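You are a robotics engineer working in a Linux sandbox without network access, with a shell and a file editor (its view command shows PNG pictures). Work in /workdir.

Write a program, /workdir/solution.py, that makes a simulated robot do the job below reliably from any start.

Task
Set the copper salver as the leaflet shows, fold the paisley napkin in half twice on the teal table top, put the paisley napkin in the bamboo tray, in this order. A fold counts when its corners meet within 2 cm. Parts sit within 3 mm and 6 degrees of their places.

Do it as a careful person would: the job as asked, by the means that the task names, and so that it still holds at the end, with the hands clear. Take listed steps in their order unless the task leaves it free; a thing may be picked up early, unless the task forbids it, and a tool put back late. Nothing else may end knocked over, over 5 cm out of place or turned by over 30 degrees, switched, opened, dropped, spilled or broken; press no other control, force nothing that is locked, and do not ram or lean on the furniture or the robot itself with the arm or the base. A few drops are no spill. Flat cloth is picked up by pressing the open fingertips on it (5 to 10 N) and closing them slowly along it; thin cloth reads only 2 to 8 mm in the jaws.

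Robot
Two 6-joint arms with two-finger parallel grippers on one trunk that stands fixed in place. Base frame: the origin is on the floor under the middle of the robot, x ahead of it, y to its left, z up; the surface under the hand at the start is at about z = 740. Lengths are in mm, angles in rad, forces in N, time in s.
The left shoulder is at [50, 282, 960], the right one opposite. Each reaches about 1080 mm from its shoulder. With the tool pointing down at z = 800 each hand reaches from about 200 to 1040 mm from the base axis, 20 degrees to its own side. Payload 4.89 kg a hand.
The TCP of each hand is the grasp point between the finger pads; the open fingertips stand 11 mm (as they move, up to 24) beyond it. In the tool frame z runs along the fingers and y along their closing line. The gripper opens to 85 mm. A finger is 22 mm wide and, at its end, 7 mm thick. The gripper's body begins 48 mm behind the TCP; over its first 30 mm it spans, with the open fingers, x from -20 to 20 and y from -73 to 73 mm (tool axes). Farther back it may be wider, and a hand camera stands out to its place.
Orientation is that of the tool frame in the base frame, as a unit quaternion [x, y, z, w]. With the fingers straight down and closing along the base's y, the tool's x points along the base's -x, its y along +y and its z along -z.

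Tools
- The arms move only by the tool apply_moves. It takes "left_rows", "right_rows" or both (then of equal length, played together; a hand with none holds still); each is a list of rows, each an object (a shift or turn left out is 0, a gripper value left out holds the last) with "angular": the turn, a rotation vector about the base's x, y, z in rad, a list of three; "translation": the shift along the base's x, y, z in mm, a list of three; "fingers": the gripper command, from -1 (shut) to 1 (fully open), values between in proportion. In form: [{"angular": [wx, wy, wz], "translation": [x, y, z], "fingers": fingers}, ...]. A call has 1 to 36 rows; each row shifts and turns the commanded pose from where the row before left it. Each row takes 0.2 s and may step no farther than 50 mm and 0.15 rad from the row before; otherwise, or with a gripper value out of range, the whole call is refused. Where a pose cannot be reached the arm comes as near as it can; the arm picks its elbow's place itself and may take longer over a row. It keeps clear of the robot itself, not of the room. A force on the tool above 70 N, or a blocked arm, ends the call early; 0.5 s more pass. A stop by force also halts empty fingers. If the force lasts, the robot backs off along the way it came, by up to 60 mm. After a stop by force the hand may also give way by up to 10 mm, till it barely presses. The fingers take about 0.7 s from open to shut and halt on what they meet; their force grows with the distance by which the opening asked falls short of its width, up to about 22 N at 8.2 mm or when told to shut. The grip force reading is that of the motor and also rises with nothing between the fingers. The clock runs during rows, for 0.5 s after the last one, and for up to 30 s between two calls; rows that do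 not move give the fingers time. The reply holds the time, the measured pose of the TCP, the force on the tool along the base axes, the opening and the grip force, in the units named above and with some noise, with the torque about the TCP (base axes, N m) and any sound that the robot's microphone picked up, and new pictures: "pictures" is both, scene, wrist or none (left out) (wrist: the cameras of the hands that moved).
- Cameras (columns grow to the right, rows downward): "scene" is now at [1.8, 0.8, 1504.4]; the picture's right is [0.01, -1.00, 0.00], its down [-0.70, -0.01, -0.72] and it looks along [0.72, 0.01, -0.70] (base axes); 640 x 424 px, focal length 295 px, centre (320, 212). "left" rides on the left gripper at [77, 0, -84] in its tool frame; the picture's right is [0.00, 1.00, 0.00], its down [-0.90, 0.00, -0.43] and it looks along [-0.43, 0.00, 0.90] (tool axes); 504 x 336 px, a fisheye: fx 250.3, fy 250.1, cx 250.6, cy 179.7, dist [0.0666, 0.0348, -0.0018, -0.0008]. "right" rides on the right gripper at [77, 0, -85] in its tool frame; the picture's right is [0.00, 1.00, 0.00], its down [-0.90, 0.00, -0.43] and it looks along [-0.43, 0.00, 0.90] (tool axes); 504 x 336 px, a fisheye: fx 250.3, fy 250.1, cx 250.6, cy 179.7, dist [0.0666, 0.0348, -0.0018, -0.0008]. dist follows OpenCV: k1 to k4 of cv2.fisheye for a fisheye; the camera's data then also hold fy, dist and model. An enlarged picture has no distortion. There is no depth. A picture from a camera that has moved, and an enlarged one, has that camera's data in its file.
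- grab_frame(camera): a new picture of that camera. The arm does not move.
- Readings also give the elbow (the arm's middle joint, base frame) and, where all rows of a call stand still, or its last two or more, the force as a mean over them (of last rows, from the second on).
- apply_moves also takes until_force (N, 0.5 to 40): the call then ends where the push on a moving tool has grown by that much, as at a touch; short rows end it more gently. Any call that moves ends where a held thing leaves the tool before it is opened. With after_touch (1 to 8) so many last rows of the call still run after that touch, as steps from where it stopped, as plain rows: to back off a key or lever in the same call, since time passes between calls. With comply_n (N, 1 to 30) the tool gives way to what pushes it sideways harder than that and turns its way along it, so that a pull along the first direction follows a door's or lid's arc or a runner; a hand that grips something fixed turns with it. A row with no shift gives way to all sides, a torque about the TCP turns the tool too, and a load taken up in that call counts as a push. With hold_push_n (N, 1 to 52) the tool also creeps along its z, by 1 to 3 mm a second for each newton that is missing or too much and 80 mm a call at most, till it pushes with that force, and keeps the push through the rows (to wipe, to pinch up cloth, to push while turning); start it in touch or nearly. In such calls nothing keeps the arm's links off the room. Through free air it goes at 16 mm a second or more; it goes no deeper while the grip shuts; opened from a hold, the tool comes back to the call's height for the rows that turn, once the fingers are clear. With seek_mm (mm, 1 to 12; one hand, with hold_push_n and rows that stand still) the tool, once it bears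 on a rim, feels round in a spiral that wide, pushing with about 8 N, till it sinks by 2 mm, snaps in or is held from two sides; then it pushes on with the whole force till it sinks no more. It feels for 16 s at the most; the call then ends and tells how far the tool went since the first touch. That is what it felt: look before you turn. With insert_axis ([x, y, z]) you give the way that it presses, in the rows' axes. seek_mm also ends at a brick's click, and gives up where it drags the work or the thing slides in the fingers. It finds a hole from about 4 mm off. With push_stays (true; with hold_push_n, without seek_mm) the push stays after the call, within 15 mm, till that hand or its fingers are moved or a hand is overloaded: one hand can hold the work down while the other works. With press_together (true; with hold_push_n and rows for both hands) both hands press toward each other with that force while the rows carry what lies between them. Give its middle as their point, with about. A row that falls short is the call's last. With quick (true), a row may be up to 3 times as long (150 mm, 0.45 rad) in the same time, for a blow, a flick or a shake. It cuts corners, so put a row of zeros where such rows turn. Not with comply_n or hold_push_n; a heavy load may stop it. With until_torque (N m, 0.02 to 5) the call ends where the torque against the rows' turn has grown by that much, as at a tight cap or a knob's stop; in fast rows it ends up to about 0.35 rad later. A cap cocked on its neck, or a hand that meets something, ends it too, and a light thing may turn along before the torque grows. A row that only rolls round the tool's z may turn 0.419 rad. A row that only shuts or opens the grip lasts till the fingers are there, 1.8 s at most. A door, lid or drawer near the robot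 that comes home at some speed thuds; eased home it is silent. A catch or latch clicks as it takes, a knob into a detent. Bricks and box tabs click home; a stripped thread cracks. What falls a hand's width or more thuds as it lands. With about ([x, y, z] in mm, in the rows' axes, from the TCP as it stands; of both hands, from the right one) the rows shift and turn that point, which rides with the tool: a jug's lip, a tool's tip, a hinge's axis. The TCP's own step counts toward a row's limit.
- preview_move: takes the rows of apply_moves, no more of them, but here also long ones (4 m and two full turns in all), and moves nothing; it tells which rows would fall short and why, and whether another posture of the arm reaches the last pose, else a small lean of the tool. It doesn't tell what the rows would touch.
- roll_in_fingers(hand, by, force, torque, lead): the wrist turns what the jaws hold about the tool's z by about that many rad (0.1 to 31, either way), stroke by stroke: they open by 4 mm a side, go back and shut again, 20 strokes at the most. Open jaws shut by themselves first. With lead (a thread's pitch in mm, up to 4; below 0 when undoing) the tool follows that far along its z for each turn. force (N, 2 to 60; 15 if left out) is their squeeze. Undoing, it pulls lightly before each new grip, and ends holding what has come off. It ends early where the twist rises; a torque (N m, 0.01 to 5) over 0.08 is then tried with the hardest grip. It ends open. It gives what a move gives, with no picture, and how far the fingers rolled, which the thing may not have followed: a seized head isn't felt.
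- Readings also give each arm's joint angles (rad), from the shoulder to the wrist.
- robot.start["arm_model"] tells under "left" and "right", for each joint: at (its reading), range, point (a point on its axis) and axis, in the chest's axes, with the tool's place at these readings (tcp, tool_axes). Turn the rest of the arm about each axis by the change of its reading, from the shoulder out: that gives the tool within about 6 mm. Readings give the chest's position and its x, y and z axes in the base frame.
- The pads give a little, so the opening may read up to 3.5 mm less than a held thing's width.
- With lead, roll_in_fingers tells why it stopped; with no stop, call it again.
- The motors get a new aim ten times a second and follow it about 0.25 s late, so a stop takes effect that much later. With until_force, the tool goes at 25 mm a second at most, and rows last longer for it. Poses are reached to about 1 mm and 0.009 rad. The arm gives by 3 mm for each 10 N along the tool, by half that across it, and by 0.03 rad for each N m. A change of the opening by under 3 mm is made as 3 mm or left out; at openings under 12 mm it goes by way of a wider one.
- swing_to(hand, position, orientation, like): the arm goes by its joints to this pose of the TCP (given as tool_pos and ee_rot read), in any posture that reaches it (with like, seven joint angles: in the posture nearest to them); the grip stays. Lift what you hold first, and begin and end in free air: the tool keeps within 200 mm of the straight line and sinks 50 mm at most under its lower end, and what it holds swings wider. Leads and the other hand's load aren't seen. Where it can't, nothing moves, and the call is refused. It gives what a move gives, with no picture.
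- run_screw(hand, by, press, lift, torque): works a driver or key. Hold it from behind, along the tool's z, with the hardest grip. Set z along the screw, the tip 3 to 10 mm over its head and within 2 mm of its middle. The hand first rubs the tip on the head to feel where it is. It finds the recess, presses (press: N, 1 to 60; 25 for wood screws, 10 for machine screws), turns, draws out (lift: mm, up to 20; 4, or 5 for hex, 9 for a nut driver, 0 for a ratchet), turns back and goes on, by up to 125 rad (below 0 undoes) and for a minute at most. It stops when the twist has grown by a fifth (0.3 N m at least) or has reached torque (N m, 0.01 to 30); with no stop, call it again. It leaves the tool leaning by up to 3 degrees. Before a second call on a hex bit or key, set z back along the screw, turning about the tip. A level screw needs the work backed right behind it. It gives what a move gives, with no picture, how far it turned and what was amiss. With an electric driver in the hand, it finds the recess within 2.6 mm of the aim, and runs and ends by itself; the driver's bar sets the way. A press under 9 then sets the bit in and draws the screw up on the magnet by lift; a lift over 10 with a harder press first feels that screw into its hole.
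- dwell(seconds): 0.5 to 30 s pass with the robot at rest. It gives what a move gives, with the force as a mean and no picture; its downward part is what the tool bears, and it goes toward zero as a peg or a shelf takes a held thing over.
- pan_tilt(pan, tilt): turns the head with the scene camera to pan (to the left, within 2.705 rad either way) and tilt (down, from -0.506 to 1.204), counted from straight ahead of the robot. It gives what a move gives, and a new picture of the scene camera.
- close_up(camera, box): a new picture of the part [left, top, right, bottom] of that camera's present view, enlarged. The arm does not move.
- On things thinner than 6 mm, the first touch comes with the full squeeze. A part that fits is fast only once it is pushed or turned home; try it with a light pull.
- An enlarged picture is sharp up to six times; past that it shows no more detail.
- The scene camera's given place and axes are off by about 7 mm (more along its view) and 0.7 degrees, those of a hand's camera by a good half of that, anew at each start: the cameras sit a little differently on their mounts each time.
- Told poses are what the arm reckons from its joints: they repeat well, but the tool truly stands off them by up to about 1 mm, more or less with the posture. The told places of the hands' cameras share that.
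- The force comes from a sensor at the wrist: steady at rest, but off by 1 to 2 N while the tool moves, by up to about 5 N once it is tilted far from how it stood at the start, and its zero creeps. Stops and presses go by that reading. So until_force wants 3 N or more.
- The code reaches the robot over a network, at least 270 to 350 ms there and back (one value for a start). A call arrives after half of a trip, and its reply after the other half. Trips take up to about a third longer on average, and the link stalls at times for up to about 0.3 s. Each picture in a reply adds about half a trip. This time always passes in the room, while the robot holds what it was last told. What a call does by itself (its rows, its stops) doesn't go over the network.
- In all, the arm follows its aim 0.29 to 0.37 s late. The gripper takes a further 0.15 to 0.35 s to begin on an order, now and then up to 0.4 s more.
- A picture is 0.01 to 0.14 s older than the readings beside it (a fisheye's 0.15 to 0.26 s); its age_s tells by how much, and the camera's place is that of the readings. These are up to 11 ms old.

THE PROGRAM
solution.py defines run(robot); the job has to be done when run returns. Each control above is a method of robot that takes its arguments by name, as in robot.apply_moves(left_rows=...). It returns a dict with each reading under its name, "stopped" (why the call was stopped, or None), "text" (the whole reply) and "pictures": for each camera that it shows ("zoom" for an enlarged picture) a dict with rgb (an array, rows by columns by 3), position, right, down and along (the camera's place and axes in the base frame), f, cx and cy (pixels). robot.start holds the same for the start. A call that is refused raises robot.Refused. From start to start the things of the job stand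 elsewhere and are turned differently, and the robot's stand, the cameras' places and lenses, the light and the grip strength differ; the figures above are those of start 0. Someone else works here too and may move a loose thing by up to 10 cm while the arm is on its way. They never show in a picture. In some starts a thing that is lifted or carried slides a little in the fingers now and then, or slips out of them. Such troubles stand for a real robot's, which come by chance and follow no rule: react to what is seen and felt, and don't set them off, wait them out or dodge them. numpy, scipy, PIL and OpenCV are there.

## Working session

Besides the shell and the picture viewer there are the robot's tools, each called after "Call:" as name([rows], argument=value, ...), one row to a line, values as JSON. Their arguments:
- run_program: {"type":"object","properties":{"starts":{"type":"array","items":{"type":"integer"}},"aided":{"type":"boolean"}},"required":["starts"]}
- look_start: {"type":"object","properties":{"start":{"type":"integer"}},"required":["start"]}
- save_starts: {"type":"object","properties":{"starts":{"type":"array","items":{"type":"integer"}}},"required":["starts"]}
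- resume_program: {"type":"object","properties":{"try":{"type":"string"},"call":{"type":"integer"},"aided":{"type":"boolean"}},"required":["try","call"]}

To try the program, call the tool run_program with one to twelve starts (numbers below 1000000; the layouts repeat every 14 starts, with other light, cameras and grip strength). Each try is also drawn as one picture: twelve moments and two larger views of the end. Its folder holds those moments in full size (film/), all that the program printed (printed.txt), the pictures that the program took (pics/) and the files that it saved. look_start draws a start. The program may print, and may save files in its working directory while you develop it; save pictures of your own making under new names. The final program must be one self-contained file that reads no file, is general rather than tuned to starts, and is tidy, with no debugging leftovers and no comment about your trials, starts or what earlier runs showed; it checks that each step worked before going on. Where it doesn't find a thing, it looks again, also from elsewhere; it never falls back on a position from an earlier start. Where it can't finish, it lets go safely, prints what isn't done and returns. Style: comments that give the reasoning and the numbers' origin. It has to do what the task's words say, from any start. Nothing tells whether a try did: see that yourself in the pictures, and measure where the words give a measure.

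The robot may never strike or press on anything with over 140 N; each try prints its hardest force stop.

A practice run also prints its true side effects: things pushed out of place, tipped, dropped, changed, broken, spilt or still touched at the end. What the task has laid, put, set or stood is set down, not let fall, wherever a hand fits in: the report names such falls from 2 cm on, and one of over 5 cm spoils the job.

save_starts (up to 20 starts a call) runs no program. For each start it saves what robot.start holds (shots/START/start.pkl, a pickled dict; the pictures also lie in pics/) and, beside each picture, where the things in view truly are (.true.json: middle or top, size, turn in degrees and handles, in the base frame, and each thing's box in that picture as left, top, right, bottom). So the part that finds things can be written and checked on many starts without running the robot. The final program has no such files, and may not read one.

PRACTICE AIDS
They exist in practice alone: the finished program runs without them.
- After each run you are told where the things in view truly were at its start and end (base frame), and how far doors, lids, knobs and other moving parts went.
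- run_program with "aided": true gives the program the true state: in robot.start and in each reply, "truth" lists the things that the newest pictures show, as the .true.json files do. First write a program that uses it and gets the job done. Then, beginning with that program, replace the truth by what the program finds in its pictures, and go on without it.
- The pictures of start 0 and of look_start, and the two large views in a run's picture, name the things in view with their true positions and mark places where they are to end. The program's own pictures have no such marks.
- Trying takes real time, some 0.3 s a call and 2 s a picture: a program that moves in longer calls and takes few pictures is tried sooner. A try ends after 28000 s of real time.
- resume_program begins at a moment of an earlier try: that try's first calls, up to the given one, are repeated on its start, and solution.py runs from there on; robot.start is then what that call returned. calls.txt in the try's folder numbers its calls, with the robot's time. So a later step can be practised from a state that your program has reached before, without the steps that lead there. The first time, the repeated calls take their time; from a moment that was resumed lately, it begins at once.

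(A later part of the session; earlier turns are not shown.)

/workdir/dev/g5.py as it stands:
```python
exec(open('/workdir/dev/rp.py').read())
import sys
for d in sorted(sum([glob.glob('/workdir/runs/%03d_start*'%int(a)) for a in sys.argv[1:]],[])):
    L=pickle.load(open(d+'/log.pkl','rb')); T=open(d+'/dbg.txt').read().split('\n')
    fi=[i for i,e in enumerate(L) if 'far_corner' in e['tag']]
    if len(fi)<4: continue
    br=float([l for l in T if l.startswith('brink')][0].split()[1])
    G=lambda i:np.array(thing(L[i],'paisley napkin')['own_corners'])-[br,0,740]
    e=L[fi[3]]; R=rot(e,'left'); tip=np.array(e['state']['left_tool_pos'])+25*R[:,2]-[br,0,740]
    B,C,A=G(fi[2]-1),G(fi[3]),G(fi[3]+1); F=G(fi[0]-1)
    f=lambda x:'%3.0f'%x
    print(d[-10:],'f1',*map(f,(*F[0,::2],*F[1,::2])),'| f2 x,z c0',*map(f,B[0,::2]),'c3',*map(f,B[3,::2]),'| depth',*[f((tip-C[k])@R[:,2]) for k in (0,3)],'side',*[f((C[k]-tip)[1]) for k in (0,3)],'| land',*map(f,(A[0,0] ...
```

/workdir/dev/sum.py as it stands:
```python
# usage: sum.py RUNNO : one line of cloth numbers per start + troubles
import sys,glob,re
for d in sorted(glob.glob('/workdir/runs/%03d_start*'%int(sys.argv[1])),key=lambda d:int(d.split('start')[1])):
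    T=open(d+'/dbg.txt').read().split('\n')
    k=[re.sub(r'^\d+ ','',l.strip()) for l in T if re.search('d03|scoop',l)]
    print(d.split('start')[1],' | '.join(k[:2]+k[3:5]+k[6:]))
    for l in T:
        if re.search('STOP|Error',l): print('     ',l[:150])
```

```bash
cd /workdir; python3 dev/sum.py 41 | grep -v STOP; python3 dev/g5.py 41
```

```text
62 scoop [1.7, 1.7] | d03 [8,-1] d12 [-7,1] | scoop [2.0, 2.5] | d03 [9,6] d12 [-3,-4] d32 [0,-8] MAX 12 | scoop [3.9] | d03 [5,-9] d12 [-4,1] d32 [-7,2] MAX 10
65 scoop [2.2, 1.4] | d03 [10,-1] d12 [-4,2] | scoop [2.5, 2.5] | d03 [5,8] d12 [-1,-4] d32 [-1,-6] MAX 9 | scoop [3.6] | d03 [6,-9] d12 [-2,0] d32 [-4,5] MAX 11
78 scoop [1.5, 1.5] | d03 [7,-3] d12 [-11,0] | scoop [2.0, 2.0] | d03 [5,6] d12 [1,-11] d32 [-7,-3] MAX 14 | scoop [3.5] | d03 [6,-7] d12 [-9,-1] d32 [-2,9] MAX 13
79 scoop [1.6, 1.6] | d03 [2,0] d12 [-6,3] | scoop [1.9, 2.6] | d03 [11,3] d12 [-3,-6] d32 [-8,3] MAX 13 | scoop [3.8] | d03 [1,-13] d12 [-4,1] d32 [5,11] MAX 14
80 scoop [1.7, 1.7] | d03 [7,-3] d12 [-9,0] | scoop [2.0, 2.0] | d03 [7,7] d12 [1,-8] d32 [-5,-10] MAX 12 | scoop [4.0] | d03 [6,-10] d12 [-8,-3] d32 [-12,7] MAX 14
81 scoop [1.6, 1.6] | d03 [9,-1] d12 [-5,2] | scoop [1.9, 1.9] | d03 [6,8] d12 [-1,-5] d32 [-6,-10] MAX 12 | scoop [3.5] | d03 [4,-11] d12 [-4,0] d32 [-8,12] MAX 15
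41_start62 f1 -22  -5 -21  -9 | f2 x,z c0 -19  -1 c3 -20  -2 | depth  17  18 side  22  14 | land   9   0 z3   5
41_start65 f1 -22  -7 -21 -10 | f2 x,z c0 -24  -6 c3 -24  -6 | depth  21  21 side  20  11 | land   4  -1 z3   4
41_start78 f1 -23  -6 -21 -11 | f2 x,z c0 -18  -1 c3 -21  -2 | depth  16  19 side  23  16 | land  -2  -7 z3   4
41_start79 f1 -24  -7 -22 -10 | f2 x,z c0 -24  -3 c3 -22  -3 | depth  19  18 side  24  21 | land   3  -8 z3   4
41_start80 f1 -21  -5 -20  -8 | f2 x,z c0 -16   0 c3 -19  -1 | depth  16  17 side  21  14 | land   2  -5 z3   4
41_start81 f1 -22  -6 -22 -10 | f2 x,z c0 -18  -1 c3 -20  -2 | depth  13  16 side  22  13 | land   0  -6 z3   4
```

```bash
cd /workdir; ls; ls dev; wc -l src/*.py; cat dev/mk.sh
```

```text
dev
m0.png
m1.png
m2.png
pics
runs
shots
solution.py
src
start0
best0.npy
best1.npy
best10.npy
best11.npy
best12.npy
best13.npy
best2.npy
best3.npy
best4.npy
best5.npy
best6.npy
best7.npy
best8.npy
best9.npy
cl.py
clh.py
dbg.py
ds.py
e1.py
e2.py
e3.py
e4.py
e5.py
e6.py
err0.npy
err1.npy
err10.npy
err11.npy
err12.npy
err13.npy
err2.npy
err3.npy
err4.npy
err5.npy
err6.npy
err7.npy
err8.npy
err9.npy
f1.py
f2.py
full.py
g1.py
g2.py
g3.py
g4.py
g5.py
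g6.py
geo.py
lay.py
lib0.py
mk.sh
mont.py
multi.py
p1.py
pm.py
rp.py
show.py
src_032
sum.py
t1.py
traycases.pkl
var.py
x1.py
x2.py
x3.py
x4.py
x4run.py
x5.py
x5run.py
xh.py
   91 src/a_head.py
  261 src/b_view.py
  180 src/c_find.py
  199 src/d_rig.py
  417 src/e_tea.py
  396 src/f_cloth.py
   71 src/z_run.py
 1615 total
#!/bin/sh
# usage: dev/mk.sh [extra dev files]  -> solution.py
cd /workdir; cat src/*.py "$@" > solution.py; python3 -c "import solution"; rm -rf __pycache__
```

```bash
cd /workdir; cat src/a_head.py src/b_view.py src/c_find.py
```

```text
"""Set the tea salver, fold the napkin twice and put it in the tray.

Lengths are in mm and angles in rad, in the robot's base frame, unless said otherwise.
"""
import copy
from contextlib import suppress
from dataclasses import dataclass

import cv2
import numpy as np
from scipy import ndimage
from scipy.optimize import least_squares
from scipy.spatial.transform import Rotation

TABLE = 740.0                       # height of the table top
UP = np.array([0.0, 0.0, 1.0])


class Trouble(Exception):
    """A step did not come off; the text says what was seen or felt."""


class Lost(Trouble):
    """What was in the fingers has left them."""


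# ---------------------------------------------------------------- geometry

def turn(vector):
    """Rotation matrix (or matrices) of a rotation vector."""
    return Rotation.from_rotvec(vector).as_matrix()


def level_turn(angle):
    return turn([0, 0, angle])[:2, :2]


def turn_between(first, second):
    """Rotation vector that takes one orientation into another."""
    return Rotation.from_matrix(second @ first.T).as_rotvec()


def pointing_down(yaw=0.0, lean=0.0):
    """Tool orientation. At yaw 0 the jaws close along y and the camera is on the robot's
    side; a lean turns the fingertips away from the camera, about the closing line."""
    return turn([0, 0, yaw]) @ turn([0, -lean, 0]) @ np.diag([-1.0, 1.0, -1.0])


def lean_of(axis):
    """Rotation vector of the least turn that takes the vertical into this axis."""
    normal = np.cross(UP, axis)
    return normal / (length(normal) + 1e-12) * np.arctan2(length(normal), axis[2])


def leaning(axis):
    return turn(lean_of(axis))


def heading(angle):
    return np.stack([np.cos(angle), np.sin(angle)], -1)


def bearing(vector):
    return np.arctan2(vector[..., 1], vector[..., 0])


def wrapped(angle):
    return (angle + np.pi) % (2 * np.pi) - np.pi


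def length(vector):
    return np.linalg.norm(vector, axis=-1)


def unit(vector):
    return vector / length(vector)[..., None]


def at(place, height):
    return np.array([place[0], place[1], height], float)


def steps(half, step):
    """Evenly spaced values from -half to half, with zero among them."""
    count = int(round(half / step))
    return np.arange(-count, count + 1) * step


def lattice(*axes):
    return np.stack(np.meshgrid(*axes, indexing="ij"), -1).reshape(-1, len(axes))


# ---------------------------------------------------------------- pictures

class View:
    """A picture with its camera; it maps between pixels and the base frame."""

    def __init__(self, picture, tool=np.eye(3), error=np.zeros(6)):
        self.rgb = picture["rgb"]
        self.focal = np.array([picture["f"], picture.get("fy", picture["f"])])
        self.centre = np.array([picture["cx"], picture["cy"]], float)
        self.bend = [*picture["dist"][::-1], 1] if picture.get("dist") is not None else None
        self.tool = tool
        self.told = (np.array(picture["position"], float),
                     np.array([picture["right"], picture["down"], picture["along"]], float))
        self.correct(error)
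        self._edges = {}

    def correct(self, error):
        """Apply the mounting error: a shift and a turn, both in the tool's axes."""
        self.eye = self.told[0] + self.tool @ error[:3]
        self.axes = self.told[1] @ turn(self.tool @ error[3:]).T

    def pixel(self, points):
        local = (points - self.eye) @ self.axes.T
        if self.bend is None:
            return self.centre + self.focal * local[..., :2] / np.maximum(local[..., 2:], 1e-3)
        radius = length(local[..., :2]) + 1e-9
        angle = np.arctan2(radius, local[..., 2])
        scale = angle * np.polyval(self.bend, angle ** 2) / radius
        return self.centre + self.focal * local[..., :2] * scale[..., None]

    def point(self, pixels, height):
        """Where the rays through these pixels meet a level plane."""
        flat = (pixels - self.centre) / self.focal
        depth = np.ones_like(flat[..., :1])
        if self.bend is not None:
            radius = length(flat)[..., None] + 1e-9
            angle = radius
            for _ in range(15):
                angle = (angle + radius / np.polyval(self.bend, angle ** 2)) / 2
            depth = radius / np.tan(angle)
        ray = np.concatenate([flat, depth], -1) @ self.axes
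        return self.eye + ray * (height - self.eye[2]) / ray[..., 2:]

    def shows(self, points, margin=2):
        pixels = self.pixel(points)
        size = np.array(self.rgb.shape[1::-1])
        return ((pixels > margin) & (pixels < size - 1 - margin)).all(-1)

    def sample(self, points, image=None):
        return look_up(self.rgb if image is None else image, self.pixel(points))

    def recoloured(self, image):
        """The same view with another image in place of the picture."""
        other = copy.copy(self)
        other.rgb, other._edges = image, {}
        return other

    def edges(self, near, blur):
        """The picture's edge field, blurred by so many mm at the distance of a point."""
        sigma = max(0.7, round(blur * self.focal[0] / length(near - self.eye) * 4) / 4)
        if sigma not in self._edges:
            self._edges[sigma] = edge_field(self.rgb, sigma)
        return self._edges[sigma]


def look_up(image, pixels):
    """Bilinear values of an image at pixels of any shape; zero outside it."""
    count = pixels.size // 2
    grid = np.zeros((-(-count // 1024) * 1024, 2), np.float32)      # remap wants a 2-D map
    grid[:count] = np.clip(pixels.reshape(-1, 2), -9, 9999)
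    values = cv2.remap(image, grid.reshape(-1, 1024, 2), None, cv2.INTER_LINEAR)
    values = values.reshape(len(grid), -1)[:count].astype(np.float32)
    return values.reshape(pixels.shape[:-1] + image.shape[2:])


def level_grid(low, high, height, step=1.0):
    """Points of a level rectangle; the first index runs along x and the second along y."""
    xs, ys = (np.arange(low[i], high[i] + step / 2, step) for i in (0, 1))
    return np.stack(np.broadcast_arrays(xs[:, None], ys[None, :], float(height)), -1)


def edge_field(rgb, sigma):
    """Colour edges as (cos 2a, sin 2a) of their normal a, near 1 long on a clear edge.

    The doubled angle ignores which side is brighter, and dividing by the contrast round
    about makes teal on teal count as much as white on black. The floor in the divisor,
    a step of about 3 % in brightness, keeps the grain from counting.
    """
    image = cv2.GaussianBlur(np.log(rgb.astype(np.float32) + 20), (0, 0), sigma)
    across, down = (cv2.Sobel(image, -1, *order) * (sigma / 8) for order in ((1, 0), (0, 1)))
    xx, yy, xy = (across ** 2).sum(-1), (down ** 2).sum(-1), (across * down).sum(-1)
    size = np.sqrt(xx + yy) + 1e-6
    standing_out = size / (cv2.GaussianBlur(size, (0, 0), 3 * sigma) + 0.006)
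    weight = np.tanh(np.maximum(standing_out - 0.6, 0))
    return np.dstack([xx - yy, 2 * xy]) * (weight / size ** 2)[..., None]


def contrast(rgb, first, second):
    """How much one colour channel outweighs another, whatever the brightness."""
    first, second = (np.asarray(rgb, np.float32)[..., channel] for channel in (first, second))
    return (first - second) / (first + second + 10)


def coolness(rgb):
    """About +0.25 on the teal table, 0 on grey and white, below -0.3 on gold and copper."""
    return contrast(rgb, 2, 0)


def redness(rgb):
    """About -0.25 on the teal table, 0 on cream and on the floor, over 0.3 on red and copper."""
    return contrast(rgb, 0, 1)


def blueness(rgb):
    """About 0.03 on the teal table, 0.15 on the blue print, -0.06 on cream and -0.2 on bamboo."""
    return contrast(rgb, 2, 1)


def ground_colour(rgb):
    """The colour that a print is made on: that of the lightest fifth."""
    return np.median(rgb[rgb[..., 1] >= np.percentile(rgb[..., 1], 80)], 0)


class Outline:
    """The visible edges of a thing, as points with their tangents in its own frame."""

    def __init__(self, circles=(), lines=()):
        """Circles are (x, y, z, radius, side); side +1 or -1 keeps only the half towards or
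        away from the camera, for an edge that the thing itself hides elsewhere."""
        rows = []
        for x, y, z, radius, side in circles:
            for c, s in heading(np.linspace(0, 2 * np.pi, 24 + int(radius), endpoint=False)):
                rows.append([x + radius * c, y + radius * s, z, -s, c, 0, side * c, side * s, 0])
        for start, end in np.array(lines, float).reshape(-1, 2, 3):
            for point in np.linspace(start, end, 2 + int(length(end - start) / 4)):
                rows.append([*point, *unit(end - start), 0, 0, 0])
        self.points, self.tangents, self.facing = np.split(np.array(rows), 3, axis=1)

    def match(self, views, places, turns, blur):
        """For each pose, how well the outline lies on the pictures' edges (0 to about 1)."""
        back = np.swapaxes(turns, -1, -2)
        points = places[:, None] + self.points @ back
        total = 0
        for view in views:
            pixels = view.pixel(points)
            du, dv = np.moveaxis(unit(view.pixel(points + 0.1 * self.tangents @ back) - pixels + 1e-9), -1, 0)
            field = look_up(view.edges(places.mean(0), blur), pixels)
            along = field[..., 0] * (dv * dv - du * du) - field[..., 1] * 2 * du * dv
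            seen = ((self.facing @ back) * (view.eye - points)).sum(-1) >= 0
            total = total + (along * seen).sum(-1) / np.maximum(seen.sum(-1), 0.7 * seen.shape[-1])
        return total / len(views)

    def fit(self, views, place, rotation, freedoms, grain=1.0, keep=4):
        """Search round a pose for the best match; the freedoms come from shift and pivot.
        The best few poses of the full lattice, whose step is about grain mm, are each refined
        by a pattern search, since rims give side peaks one wall thickness apart."""
        ways, halves, step, costs = (np.array(column, float) for column in zip(*freedoms))

        def poses(amounts):
            moves = amounts @ ways
            return place + moves[:, :3], turn(moves[:, 3:]) @ rotation

        def scores(amounts, blur):
            matches = [self.match(views, *poses(chunk), blur)
                       for chunk in np.array_split(amounts, 1 + len(amounts) // 1000)]
            return np.concatenate(matches) - abs(amounts) @ costs

        axes = list(map(steps, halves, step))
        amounts = lattice(*axes)
        coarse = scores(amounts, 0.7 * grain).reshape([len(axis) for axis in axes])
        peaks = np.where(coarse == ndimage.maximum_filter(coarse, 3), coarse, -1).ravel()
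        pattern = lattice(*[[0, -1, 1]] * len(step)) * step
        best = (-1, None)
        for amount in amounts[np.argsort(-peaks)[:keep]]:
            for fineness in (0.5 * grain, 0.3, 0.1):
                for _ in range(12):
                    nearby = amount + pattern * fineness / grain
                    tried = scores(nearby, max(fineness, 0.3))
                    amount = nearby[tried.argmax()]
                    if tried.argmax() == 0:
                        break
            best = max(best, (tried.max(), amount), key=lambda pair: pair[0])
        places, turns = poses(best[1][None])
        return float(self.match(views, places, turns, 0.3)[0]), places[0], turns[0]


def shift(direction, half, step=1.0, cost=0.0):
    """A freedom to move by up to half mm either way; cost is the score it forfeits per mm."""
    return (*direction, 0, 0, 0), half, step, cost


def pivot(axis, half, step, cost=0.0):
    """The same for a turn, in rad."""
    return (0, 0, 0, *axis), half, step, cost


def best_rectangle(share, grid, size, band=None):
    """Where a rectangle of this size covers most of a mask and leaves least of it just outside:
    score (1 at best), middle and yaw. With a band, only so broad a frame of it counts."""
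    step = grid[1, 0, 0] - grid[0, 0, 0]
    axis = steps(length(np.array(size)) / 2 + 25, step)
    spots = lattice(axis, axis)
    best = (-1, None, None)
    for yaw in np.radians(np.arange(-45, 45, 3)):
        beyond = (abs(spots @ level_turn(yaw)) - np.array(size) / 2).max(-1)
        inside, outside = (beyond < 0) & (beyond > -(band or 1e9)), (beyond > 4) & (beyond < 22)
        kernel = (inside / inside.sum() - outside / outside.sum()).reshape(len(axis), -1)
        score = cv2.filter2D(share.astype(np.float32), -1, kernel, borderType=cv2.BORDER_CONSTANT)
        peak = np.unravel_index(score.argmax(), score.shape)
        best = max(best, (float(score[peak]), grid[peak][:2], yaw), key=lambda one: one[0])
    return best


def mounting_error(views, middle, half):
    """The hand camera's error on its mount, from several views of the flat napkin.

    Patches of the print are matched between the views; the error is that shift and turn
    of the camera for which all rays to one patch meet in one point of the table.
    """
    grid = level_grid(middle - half, middle + half, TABLE + 1, 0.5)
    flats = []
    for view in views:
        grey = cv2.GaussianBlur(view.sample(grid).mean(-1), (0, 0), 1.5)
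        flats.append(grey / (cv2.GaussianBlur(grey, (0, 0), 15) + 5))
    patch, roam = 24, 50            # half a 24 mm patch, sought within 25 mm (in half mm)
    reach = patch + roam
    inner = np.zeros(grid.shape[:2], np.uint8)
    inner[reach:-reach, reach:-reach] = 1
    corners = cv2.goodFeaturesToTrack(flats[0], 120, 0.05, 16, mask=inner)
    found = []
    for number, (col, row) in enumerate([] if corners is None else corners[:, 0].astype(int)):
        wanted = flats[0][row - patch:row + patch + 1, col - patch:col + patch + 1]
        for index, (view, flat) in enumerate(zip(views, flats)):
            likeness = cv2.matchTemplate(flat[row - reach:row + reach + 1, col - reach:col + reach + 1],
                                         wanted, cv2.TM_CCOEFF_NORMED)
            i, j = np.unravel_index(likeness.argmax(), likeness.shape)
            if likeness[i, j] > 0.88 and 0 < i < 2 * roam and 0 < j < 2 * roam:
                offset = [k - roam + (a - c) / (2 * (a - 2 * b + c) - 1e-9) for k, (a, b, c)
                          in ((i, likeness[i - 1:i + 2, j]), (j, likeness[i, j - 1:j + 2]))]
                found.append([index, number, *view.pixel(grid[row, col] + at(offset, 0) / 2)])
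    found = np.array(found).reshape(-1, 4)
    which, patches = found[:, :2].astype(int).T
    if np.bincount(which, minlength=len(views)).min() < 10:
        raise Trouble("too little of the napkin's print was seen to calibrate a hand camera")

    def misses(error):
        points = np.zeros((len(found), 2))
        for index, view in enumerate(views):
            view.correct(error)
            points[which == index] = view.point(found[which == index, 2:], TABLE + 1)[:, :2]
        means = np.stack([np.bincount(patches, column) for column in points.T], -1)
        return (points - means[patches] / np.bincount(patches)[patches, None]).ravel()

    result = least_squares(misses, np.zeros(6), loss="soft_l1", f_scale=0.3,
                           x_scale=[1, 1, 1, 0.005, 0.005, 0.005])
    # The mounts are told to within some 4 mm and half a degree; far more is a false fit.
    if np.median(abs(result.fun)) > 0.5 or length(result.x[:3]) > 16 or length(result.x[3:]) > 0.04:
        raise Trouble("the views of the napkin do not agree")
    return result.x


# ---------------------------------------------------------------- the tea set: what it looks like

@dataclass(frozen=True, eq=False)
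class Kind:
    """A sort of part; its frame has the origin in the middle of the rim (a lid's: of the disc)."""
    name: str
    radius: float       # of the rim
    rim: float          # height of the rim over the foot
    top: float          # height of the highest point over the foot
    seat: float         # height of the foot over the table once the part is in its place
    grip: float         # height of the TCP over the foot when the part is held
    width: float        # between the jaws
    outline: Outline


# Sizes measured in rectified close-ups. Each grip lets the fingertips overlap the part by
# 14 mm (knob) to 30 mm, and keeps them above the salver's edge or the holder's rim.
POT = Kind("sugar pot", 29, 40, 40, 4, 34, 58, Outline([(0, 0, 0, 29, 0), (0, 0, 0, 26.9, 0)]))
LID = Kind("lid", 29, 10, 31, 37, 41, 16, Outline([(0, 0, 0, 29, 0), (0, 0, 19, 8, 0)]))
HOLDER = Kind("glass holder", 25.8, 40, 40, 4, 35, 51, Outline([(0, 0, 0, 25.8, 0), (0, 0, 0, 23.8, 0)]))
GLASS = Kind("glass", 27, 80, 80, 14, 72, 53,
             Outline([(0, 0, 0, 27, 0), (0, 0, 0, 24.9, 0), (0, 0, -3.7, 26.6, 1), (0, 0, -3.3, 24.8, -1)]))
KINDS = {POT: 1, LID: 1, HOLDER: 2, GLASS: 2}       # and how many there are of each
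HANDLE = 44.0                                       # a holder's handle ends this far from its axis

# The salver's frame: x towards the single far ring, z = 0 on the table. Its edge is a bead
# 11 mm up; the rings stand 10 mm up. The leaflet puts the pot in the far ring and the
# holders in the two near ones, with their handles to the right.
SALVER_HALF = np.array([80.0, 95.0])
POT_RING = np.array([36.0, 0.0])
HOLDER_RINGS = np.array([[-32.0, -45.0], [-32.0, 45.0]])
HANDLE_TURN = -np.pi / 2
SALVER = Outline(lines=[((side * 79.7, -76, 10.5), (side * 79.7, 76, 10.5)) for side in (-1, 1)]
                 + [((-61, side * 94.7, 10.5), (61, side * 94.7, 10.5)) for side in (-1, 1)])


@dataclass(eq=False)
class Part:
    kind: Kind
    place: np.ndarray               # middle of the rim
    axis: np.ndarray                # unit vector from the foot to the rim
    handle: np.ndarray = None       # a holder's: unit vector from the axis to the handle

    @property
    def foot(self):
        return self.place - self.kind.rim * self.axis

    @property
    def tilt(self):
        return float(np.arccos(np.clip(self.axis[2], -1, 1)))


@dataclass
class Salver:
    middle: np.ndarray
    yaw: float

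    def spot(self, offset):
        return self.middle + np.asarray(offset) @ level_turn(self.yaw).T

    def distance(self, places):
        """From its edge; zero on it."""
        local = (places - self.middle) @ level_turn(self.yaw)
        return length(np.maximum(abs(local) - SALVER_HALF, 0))


def is_copper(rgb):
    """Copper is a deep orange; the bamboo and the gold rims have far more green in them."""
    return (coolness(rgb) < -0.3) & (rgb[..., 1] < 0.68 * rgb[..., 0].astype(float))


def looks_like(kind, view, place, axis=UP):
    """Tell the round things apart by their colours, inside the rim and on it."""
    def ring(radii):
        spots = heading(np.linspace(0, 2 * np.pi, 48, endpoint=False))[:, None] * np.array(radii)[:, None]
        return coolness(view.sample(place + spots @ leaning(axis)[:, :2].T))

    low, middle, high = np.percentile(ring(np.arange(3, kind.radius - 5, 2)), [15, 50, 85])
    rim = ring(kind.radius - np.array([0.5, 1.0, 1.5]))
    if kind is POT:         # white sugar in a teal rim
        return -0.3 < low < 0.12 and np.median(rim.max(-1)) > 0.15
    if kind is LID:         # teal all over
        return middle > 0.15 and np.median(rim.max(-1)) > 0.12
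    if kind is HOLDER:      # bare metal
        return middle > -0.35 and high < 0.15 and np.median(rim) < 0.15
    gold = np.median(rim.min(-1))
    return gold < min(0.05, middle - 0.1) or (gold < -0.2 and middle > -0.55)


def round_things(views, kind, low, high, slack=0.0):
    """Circles of a kind's rim in a rectangle, at the height of a part that stands on the table:
    (score, place, clearest view), best first. Slack, in mm, admits parts that lean."""
    grid = level_grid(low, high, TABLE + kind.rim + 4 * slack)
    axis = steps(kind.radius + 6, 1.0)
    spots = lattice(axis, axis)
    radii = [kind.radius] if kind is LID else [kind.radius + 0.2, kind.radius - 2.3]
    ring = sum(np.exp(-0.5 * ((length(spots) - radius) / (0.6 + slack / 2)) ** 2) for radius in radii)
    kernels = (heading(2 * bearing(spots[:, ::-1])) * ring[:, None] / ring.sum()).reshape(len(axis), -1, 2)
    maps = []
    for view in views:
        field = edge_field(view.sample(grid), 0.8 + slack / 2) * view.shows(grid, 4)[..., None]
        score = sum(cv2.filter2D(field[..., i], -1, kernels[..., i]) for i in (0, 1))
        maps.append(ndimage.maximum_filter(score, 3))
    # Views must agree on a circle, which tells its height; but the fingers or a glass may
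    # hide it in some, so the best two decide. They may differ by 2 mm from the arm's own error.
    score = cv2.GaussianBlur(np.sort(maps, 0)[-2:].mean(0), (0, 0), 0.7)
    rows, cols = np.nonzero((score == ndimage.maximum_filter(score, 15)) & (score > 0.18))
    found = []
    for i, j in zip(rows, cols):
        clearest = np.argsort([-one[i, j] for one in maps])[:2]        # glare may spoil the colours in one
        fitting = [views[index] for index in clearest if looks_like(kind, views[index], grid[i, j])]
        if fitting:
            found.append((float(score[i, j]) - 0.04 * (len(clearest) - len(fitting)), grid[i, j], fitting[0]))
    return sorted(found, key=lambda one: -one[0])


def find_handle(view, place, axis, expected=None):
    """The direction of a holder's handle: a grey wire, 4 mm thick, that leaves the rim
    2 mm under its top and runs level for 14 mm. None if no direction stands out."""
    frame = leaning(axis)
    angles = np.radians(np.arange(0, 360, 0.5))
    out, aside = (heading(angles + quarter) @ frame[:, :2].T for quarter in (0, np.pi / 2))
    wire = place - 2 * axis + out[:, None] * np.arange(28.5, 40)[:, None]

    def greyness(offset):
        return np.exp(-(coolness(view.sample(wire + offset * aside[:, None])) / 0.14) ** 2).mean(-1)

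    score = (greyness(-0.8) + greyness(0.8)) / 2 - np.maximum(greyness(-6), greyness(6)) / 2
    flanks = Outline(lines=[((28, side, -2), (39, side, -2)) for side in (-1.9, 1.9)])
    score += flanks.match([view], np.tile(place, (len(angles), 1)), frame @ turn(angles[:, None] * UP), 0.4)
    score = ndimage.gaussian_filter1d(score, 3, mode="wrap")
    if expected is not None:
        score[out @ expected < np.cos(0.45)] = 0
    best = score.argmax()
    rival = score[abs(wrapped(angles - angles[best])) > 0.4].max()
    return out[best] if score[best] > max(0.55, rival + 0.15) else None


def fit_standing(kind, views, guess, span, axis=UP):
    """Score and Part for a rim at the guessed height and lean, within span mm of the guess."""
    freedoms = [shift((1, 0, 0), span), shift((0, 1, 0), span)]
    score, place, _ = kind.outline.fit(views, guess, leaning(axis), freedoms)
    return score, Part(kind, place, axis)


def fit_leaning(kind, views, guess, span):
    """Score and Part for a rim that may lean by 30 degrees. It takes views from two sides:
    one view of a circle fits two leans equally well."""
    freedoms = [shift((1, 0, 0), span, 2), shift((0, 1, 0), span, 2), shift(UP, 9, 3),
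                pivot((1, 0, 0), 0.45, 0.15), pivot((0, 1, 0), 0.45, 0.15)]
    score, place, rotation = kind.outline.fit(views, guess, np.eye(3), freedoms, grain=2, keep=10)
    return score, Part(kind, place, rotation[:, 2])


def fit_held(view, expected, jaws):
    """Score and Part for a part in the jaws. The flat pads leave it free to slide between
    them, down by as much as they overlap it, and to swing about their closing line; of the
    lid they hide too much to tell a swing. Weight pulls it straight down, so the rest is
    believed only if the picture is much the clearer for it."""
    kind = expected.kind
    depth = 8 if kind is LID else 16
    freedoms = [shift(np.cross(jaws, UP), 7, cost=0.025), shift(UP, depth + 2), shift(jaws, 1, cost=0.04)]
    if kind is not LID:
        freedoms.append(pivot(jaws, 0.24, 0.08, cost=0.3))
    score, place, rotation = kind.outline.fit([view], expected.place - (depth - 3) * UP, leaning(expected.axis), freedoms)
    return score, Part(kind, place, rotation[:, 2])


def fit_salver(views, guess, span):
    """Score and Salver, by its outer edge: the rings' shine changes with the view, while
    copper against teal is plain from everywhere."""
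    plain = [view.recoloured(100 + 200 * np.clip(coolness(view.rgb), -0.45, 0.1)[..., None].repeat(2, -1))
             for view in views]
    grain = max(1.0, span / 6)
    freedoms = [shift((1, 0, 0), span, grain), shift((0, 1, 0), span, grain), pivot(UP, span / 120, grain / 80)]
    score, place, rotation = SALVER.fit(plain, at(guess.middle, TABLE), turn([0, 0, guess.yaw]),
                                        freedoms, grain=grain, keep=2)
    return score, Salver(place[:2], float(bearing(rotation[:, 0])))
```

```bash
cd /workdir; cat src/d_rig.py
```

```text
# ---------------------------------------------------------------- the robot

SIDE = {"left": 1, "right": -1}
OPEN = 85.0
CLEAR = TABLE + 140         # TCP height from which the fingertips pass 20 mm over a seated glass
CAMERA = np.array([77.0, 0.0, -84.0])       # a hand camera's place in the tool frame
CREAM = np.array([1.055, 1.0, 0.905])       # the napkin's ground colour, averaged over many cameras
STILL = {"translation": [0, 0, 0]}


def arm_plane(hand, place, rotation):
    """Bearing of the plane in which the arm bends, and the wrist's place in that plane.

    The numbers are those of robot.start["arm_model"]: the arm turns about an upright axis at
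    (60, +-420), its shoulder is 960 up, and the wrist, 242 behind the TCP, is 134 to the side.
    """
    wrist = place - 242 * rotation[..., 2] - np.array([60, 420 * SIDE[hand], 960])
    spread = np.maximum(length(wrist[..., :2]), 135)
    angle = bearing(wrist) + SIDE[hand] * np.arcsin(134 / spread)
    return angle, np.stack([np.sqrt(spread ** 2 - 134 ** 2), wrist[..., 2]], -1)


def roll_of(hand, place, rotation):
    """The wrist's roll: the tool's yaw, counted from the arm's plane."""
    x, z = -rotation[..., 0], -rotation[..., 2]
    level = x[..., :2] - z[..., :2] * (x[..., 2] / (1 + z[..., 2]))[..., None]     # lean taken out
    return wrapped(bearing(level) - arm_plane(hand, place, rotation)[0])


def reachable(hand, place, rotation):
    """Upper arm and forearm make 817 mm, and a last link of 100 mm stands square to the tool.
    12 mm of the stretch and 0.2 rad of the roll's 3.05 are kept in reserve."""
    angle, wrist = arm_plane(hand, place, rotation)
    outward = (rotation[..., :2, 2] * heading(angle)).sum(-1)
    link = unit(np.stack(np.broadcast_arrays(-rotation[..., 2, 2], outward), -1))
    return (length(wrist - 100 * link) < 805) & (abs(roll_of(hand, place, rotation)) < 2.85)


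def within_reach(hand, place, rotation):
    """The place, drawn level towards the arm as far as is needed to reach it."""
    inward = at(unit(np.array([60, 420 * SIDE[hand]]) - place[:2]), 0)
    places = place + np.arange(0, 400, 5)[:, None] * inward
    return places[reachable(hand, places, rotation).argmax()]


def parked(hand):
    """In front of the table and to the side, where the arm hides nothing from the other cameras."""
    return np.array([480.0, 520 * SIDE[hand], 1000]), pointing_down()


def fingertip(width):
    """How far the fingertips stand beyond the TCP; they swing on an arc (measured by touch)."""
    return float(np.interp(width, [0, 30, 40, 50, 60, 72, 85], [25, 24.5, 23.5, 22, 20.5, 17, 11]))


def gripper_points(width):
    """Points on the outside of the gripper, in the tool frame: pads, links, body and camera."""
    half, tip = width / 2, fingertip(width)
    rows = [(11, half, tip), (11, half + 8, tip), (11, half + 11, tip - 20), (14, half + 20, tip - 36),
            (18, half + 30, tip - 50), (20, max(half + 30, 62), -48), (20, 74, -62), (38, 0, -62)]
    points = [(x * i, y * j, z) for x, y, z in rows for i in (-1, 0, 1) for j in (-1, 1)]
    points += [(x, y, z) for x, z in ((60, -64), (80, -64), (102, -76), (-58, -70)) for y in (-25, 0, 25)]
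    return np.array(points, float)


class Rig:
    """The robot's controls, in terms of poses to go to and places to look at."""

    def __init__(self, robot):
        self.robot = robot
        self.now = robot.start
        self.error = {hand: np.zeros(6) for hand in SIDE}
        self.gains = {hand: np.ones(3) for hand in SIDE}
        self.mount = {hand: (robot.start["pictures"][hand], self.place(hand), self.rotation(hand))
                      for hand in SIDE}

    def place(self, hand):
        return np.array(self.now[hand + "_tool_pos"], float)

    def rotation(self, hand):
        return Rotation.from_quat(self.now[hand + "_ee_rot"]).as_matrix()

    def width(self, hand):
        return self.now[hand + "_width"]

    def play(self, rows, **options):
        """Play rows for one hand or both, 36 to a call; returns why they were stopped, if so."""
        count = max(map(len, rows.values()))
        rows = {hand + "_rows": own + [STILL] * (count - len(own)) for hand, own in rows.items()}
        for first in range(0, count, 36):
            try:
                self.now = self.robot.apply_moves(**{name: own[first:first + 36] for name, own in rows.items()},
                                                  **options)
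            except self.robot.Refused as reason:
                raise Trouble(f"a move was refused: {reason}")
            if self.now["stopped"]:
                break
        return self.now["stopped"]

    def legs(self, hand, poses):
        """From the present pose through the given (place, rotation) ones, each as place, lean and
        yaw; None keeps a value. The yaw is counted so that the wrist stays within its range."""
        place, rotation = self.place(hand), self.rotation(hand)
        legs = []
        for new_place, new_rotation in [(None, None), *poses]:
            place = place if new_place is None else np.array(new_place, float)
            rotation = rotation if new_rotation is None else new_rotation
            yaw = arm_plane(hand, place, rotation)[0] + roll_of(hand, place, rotation)
            legs.append([*place, *lean_of(-rotation[:, 2]), yaw])
        return np.array(legs)

    def move(self, ways, step=40.0, width=None, strict=True):
        """Take each hand named in ways through its poses, both in step, at most so many mm a row.
        Says whether they got there; if strict, a stop or an end off the mark is Trouble."""
        legs = {hand: self.legs(hand, poses) for hand, poses in ways.items()}
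        changes = [np.diff(own, axis=0) for own in legs.values()]
        needs = [np.maximum(length(one[:, :3]) / step, (length(one[:, 3:6]) + abs(one[:, 6])) / 0.14) for one in changes]
        counts = np.ceil(np.max(needs, 0) + 1e-6).astype(int)
        rows = {}
        for hand, own in legs.items():
            track = np.vstack([own[:1]] + [np.linspace(a, b, n + 1)[1:] for a, b, n in zip(own, own[1:], counts)])
            turns = [turn(one[3:6]) @ pointing_down(one[6]) for one in track]
            rows[hand] = [{"translation": offset.tolist(), "angular": turn_between(a, b).tolist()}
                          for offset, a, b in zip(np.diff(track[:, :3], axis=0), turns, turns[1:])] + [STILL]
            if width is not None:
                rows[hand][0]["fingers"] = width / OPEN * 2 - 1
        problem = self.play(rows)
        for hand, own in legs.items():
            miss = self.legs(hand, [])[0] - own[-1]
            if not problem and (length(miss[:3]) > 5 or length(miss[3:]) > 0.06):
                problem = f"the {hand} hand ended {length(miss[:3]):.0f} mm off its aim"
        if problem and (strict or self.now["stopped"]):
            raise (Lost if "left the tool" in problem else Trouble)(problem)
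        return not problem

    def go(self, hand, place=None, rotation=None, **options):
        return self.move({hand: [(place, rotation)]}, **options)

    def travel(self, aims, width=None):
        """Empty hands to these (place, rotation) poses, by way of a height clear of everything."""
        for strict in (False, True):    # a pose on the way may be out of reach and leave the end short
            ways = {}
            for hand, (place, rotation) in aims.items():
                here = self.place(hand)
                above = within_reach(hand, at(here, max(here[2], CLEAR)), self.rotation(hand))
                ways[hand] = [(above, None), (at(place, max(place[2], CLEAR)), rotation), (place, None)]
            if self.move(ways, width=width, strict=strict):
                return

    def sink(self, hand, depth, step, force):
        """Straight down, ending at a touch; says whether something ended it early."""
        count = max(1, int(np.ceil(depth / step)))
        return bool(self.play({hand: [{"translation": [0, 0, -depth / count]}] * count}, until_force=force))

    def jaws(self, hands, width):
        """The fingers need up to 0.75 s to begin and 0.7 s for their whole stroke."""
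        self.play({hand: [{"fingers": width / OPEN * 2 - 1}] + [STILL] * 3 for hand in hands})

    def park(self, hands=tuple(SIDE)):
        self.travel({hand: parked(hand) for hand in hands})

    def look(self, hand):
        return self.view_of(hand, self.robot.grab_frame(camera=hand)["pictures"][hand])

    def view_of(self, hand, picture):
        balanced = np.clip(picture["rgb"] * self.gains[hand], 0, 255).astype(np.float32)
        return View(picture, self.rotation(hand), self.error[hand]).recoloured(balanced)

    def look_closely(self, hand, place, radius):
        """An enlarged picture of a ball of this radius, from a hand's camera."""
        picture, old_place, old_rotation = self.mount[hand]
        back = old_rotation @ self.rotation(hand).T         # the camera rides on the tool
        view = View(picture, old_rotation, self.error[hand])
        spot = old_place + back @ (place - self.place(hand))
        size = np.array(view.rgb.shape[1::-1])
        half = np.clip(view.focal[0] * radius / length(spot - view.eye), 42, size.min() / 2)
        middle = np.clip(view.pixel(spot), half, size - half)
        box = [int(edge) for edge in (*(middle - half), *(middle + half))]
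        return self.view_of(hand, self.robot.close_up(camera=hand, box=box)["pictures"]["zoom"])

    def calibrate(self, hand, middle):
        """Find a hand camera's mounting error and its colour cast over the napkin's print.

        The error is some 4 mm, more than the rings' play. To tell a shift from a turn the same
        patch must be seen in different parts of the picture, from different heights and yaws.
        """
        views = []
        for yaw, height, ahead, aside in ((0, 170, -20, 0), (0, 150, -10, -100), (0, 150, 50, 0),
                                          (0, 150, -10, 100), (0, 260, -60, 0), (0, 100, -10, 0),
                                          (1.3, 130, -10, 0), (2.5, 140, -10, 0)):
            yaw *= -SIDE[hand]
            place = at(middle + ahead * heading(yaw) + aside * heading(yaw + np.pi / 2), TABLE + height)
            self.go(hand, within_reach(hand, place, pointing_down(yaw)), pointing_down(yaw), width=OPEN)
            views.append(self.look(hand))
        self.error[hand] = mounting_error(views, middle, 110)
        cream = ground_colour(views[0].sample(level_grid(middle - 50, middle + 50, TABLE)))
        self.gains[hand] = self.gains[hand] * CREAM * cream[1] / cream
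```

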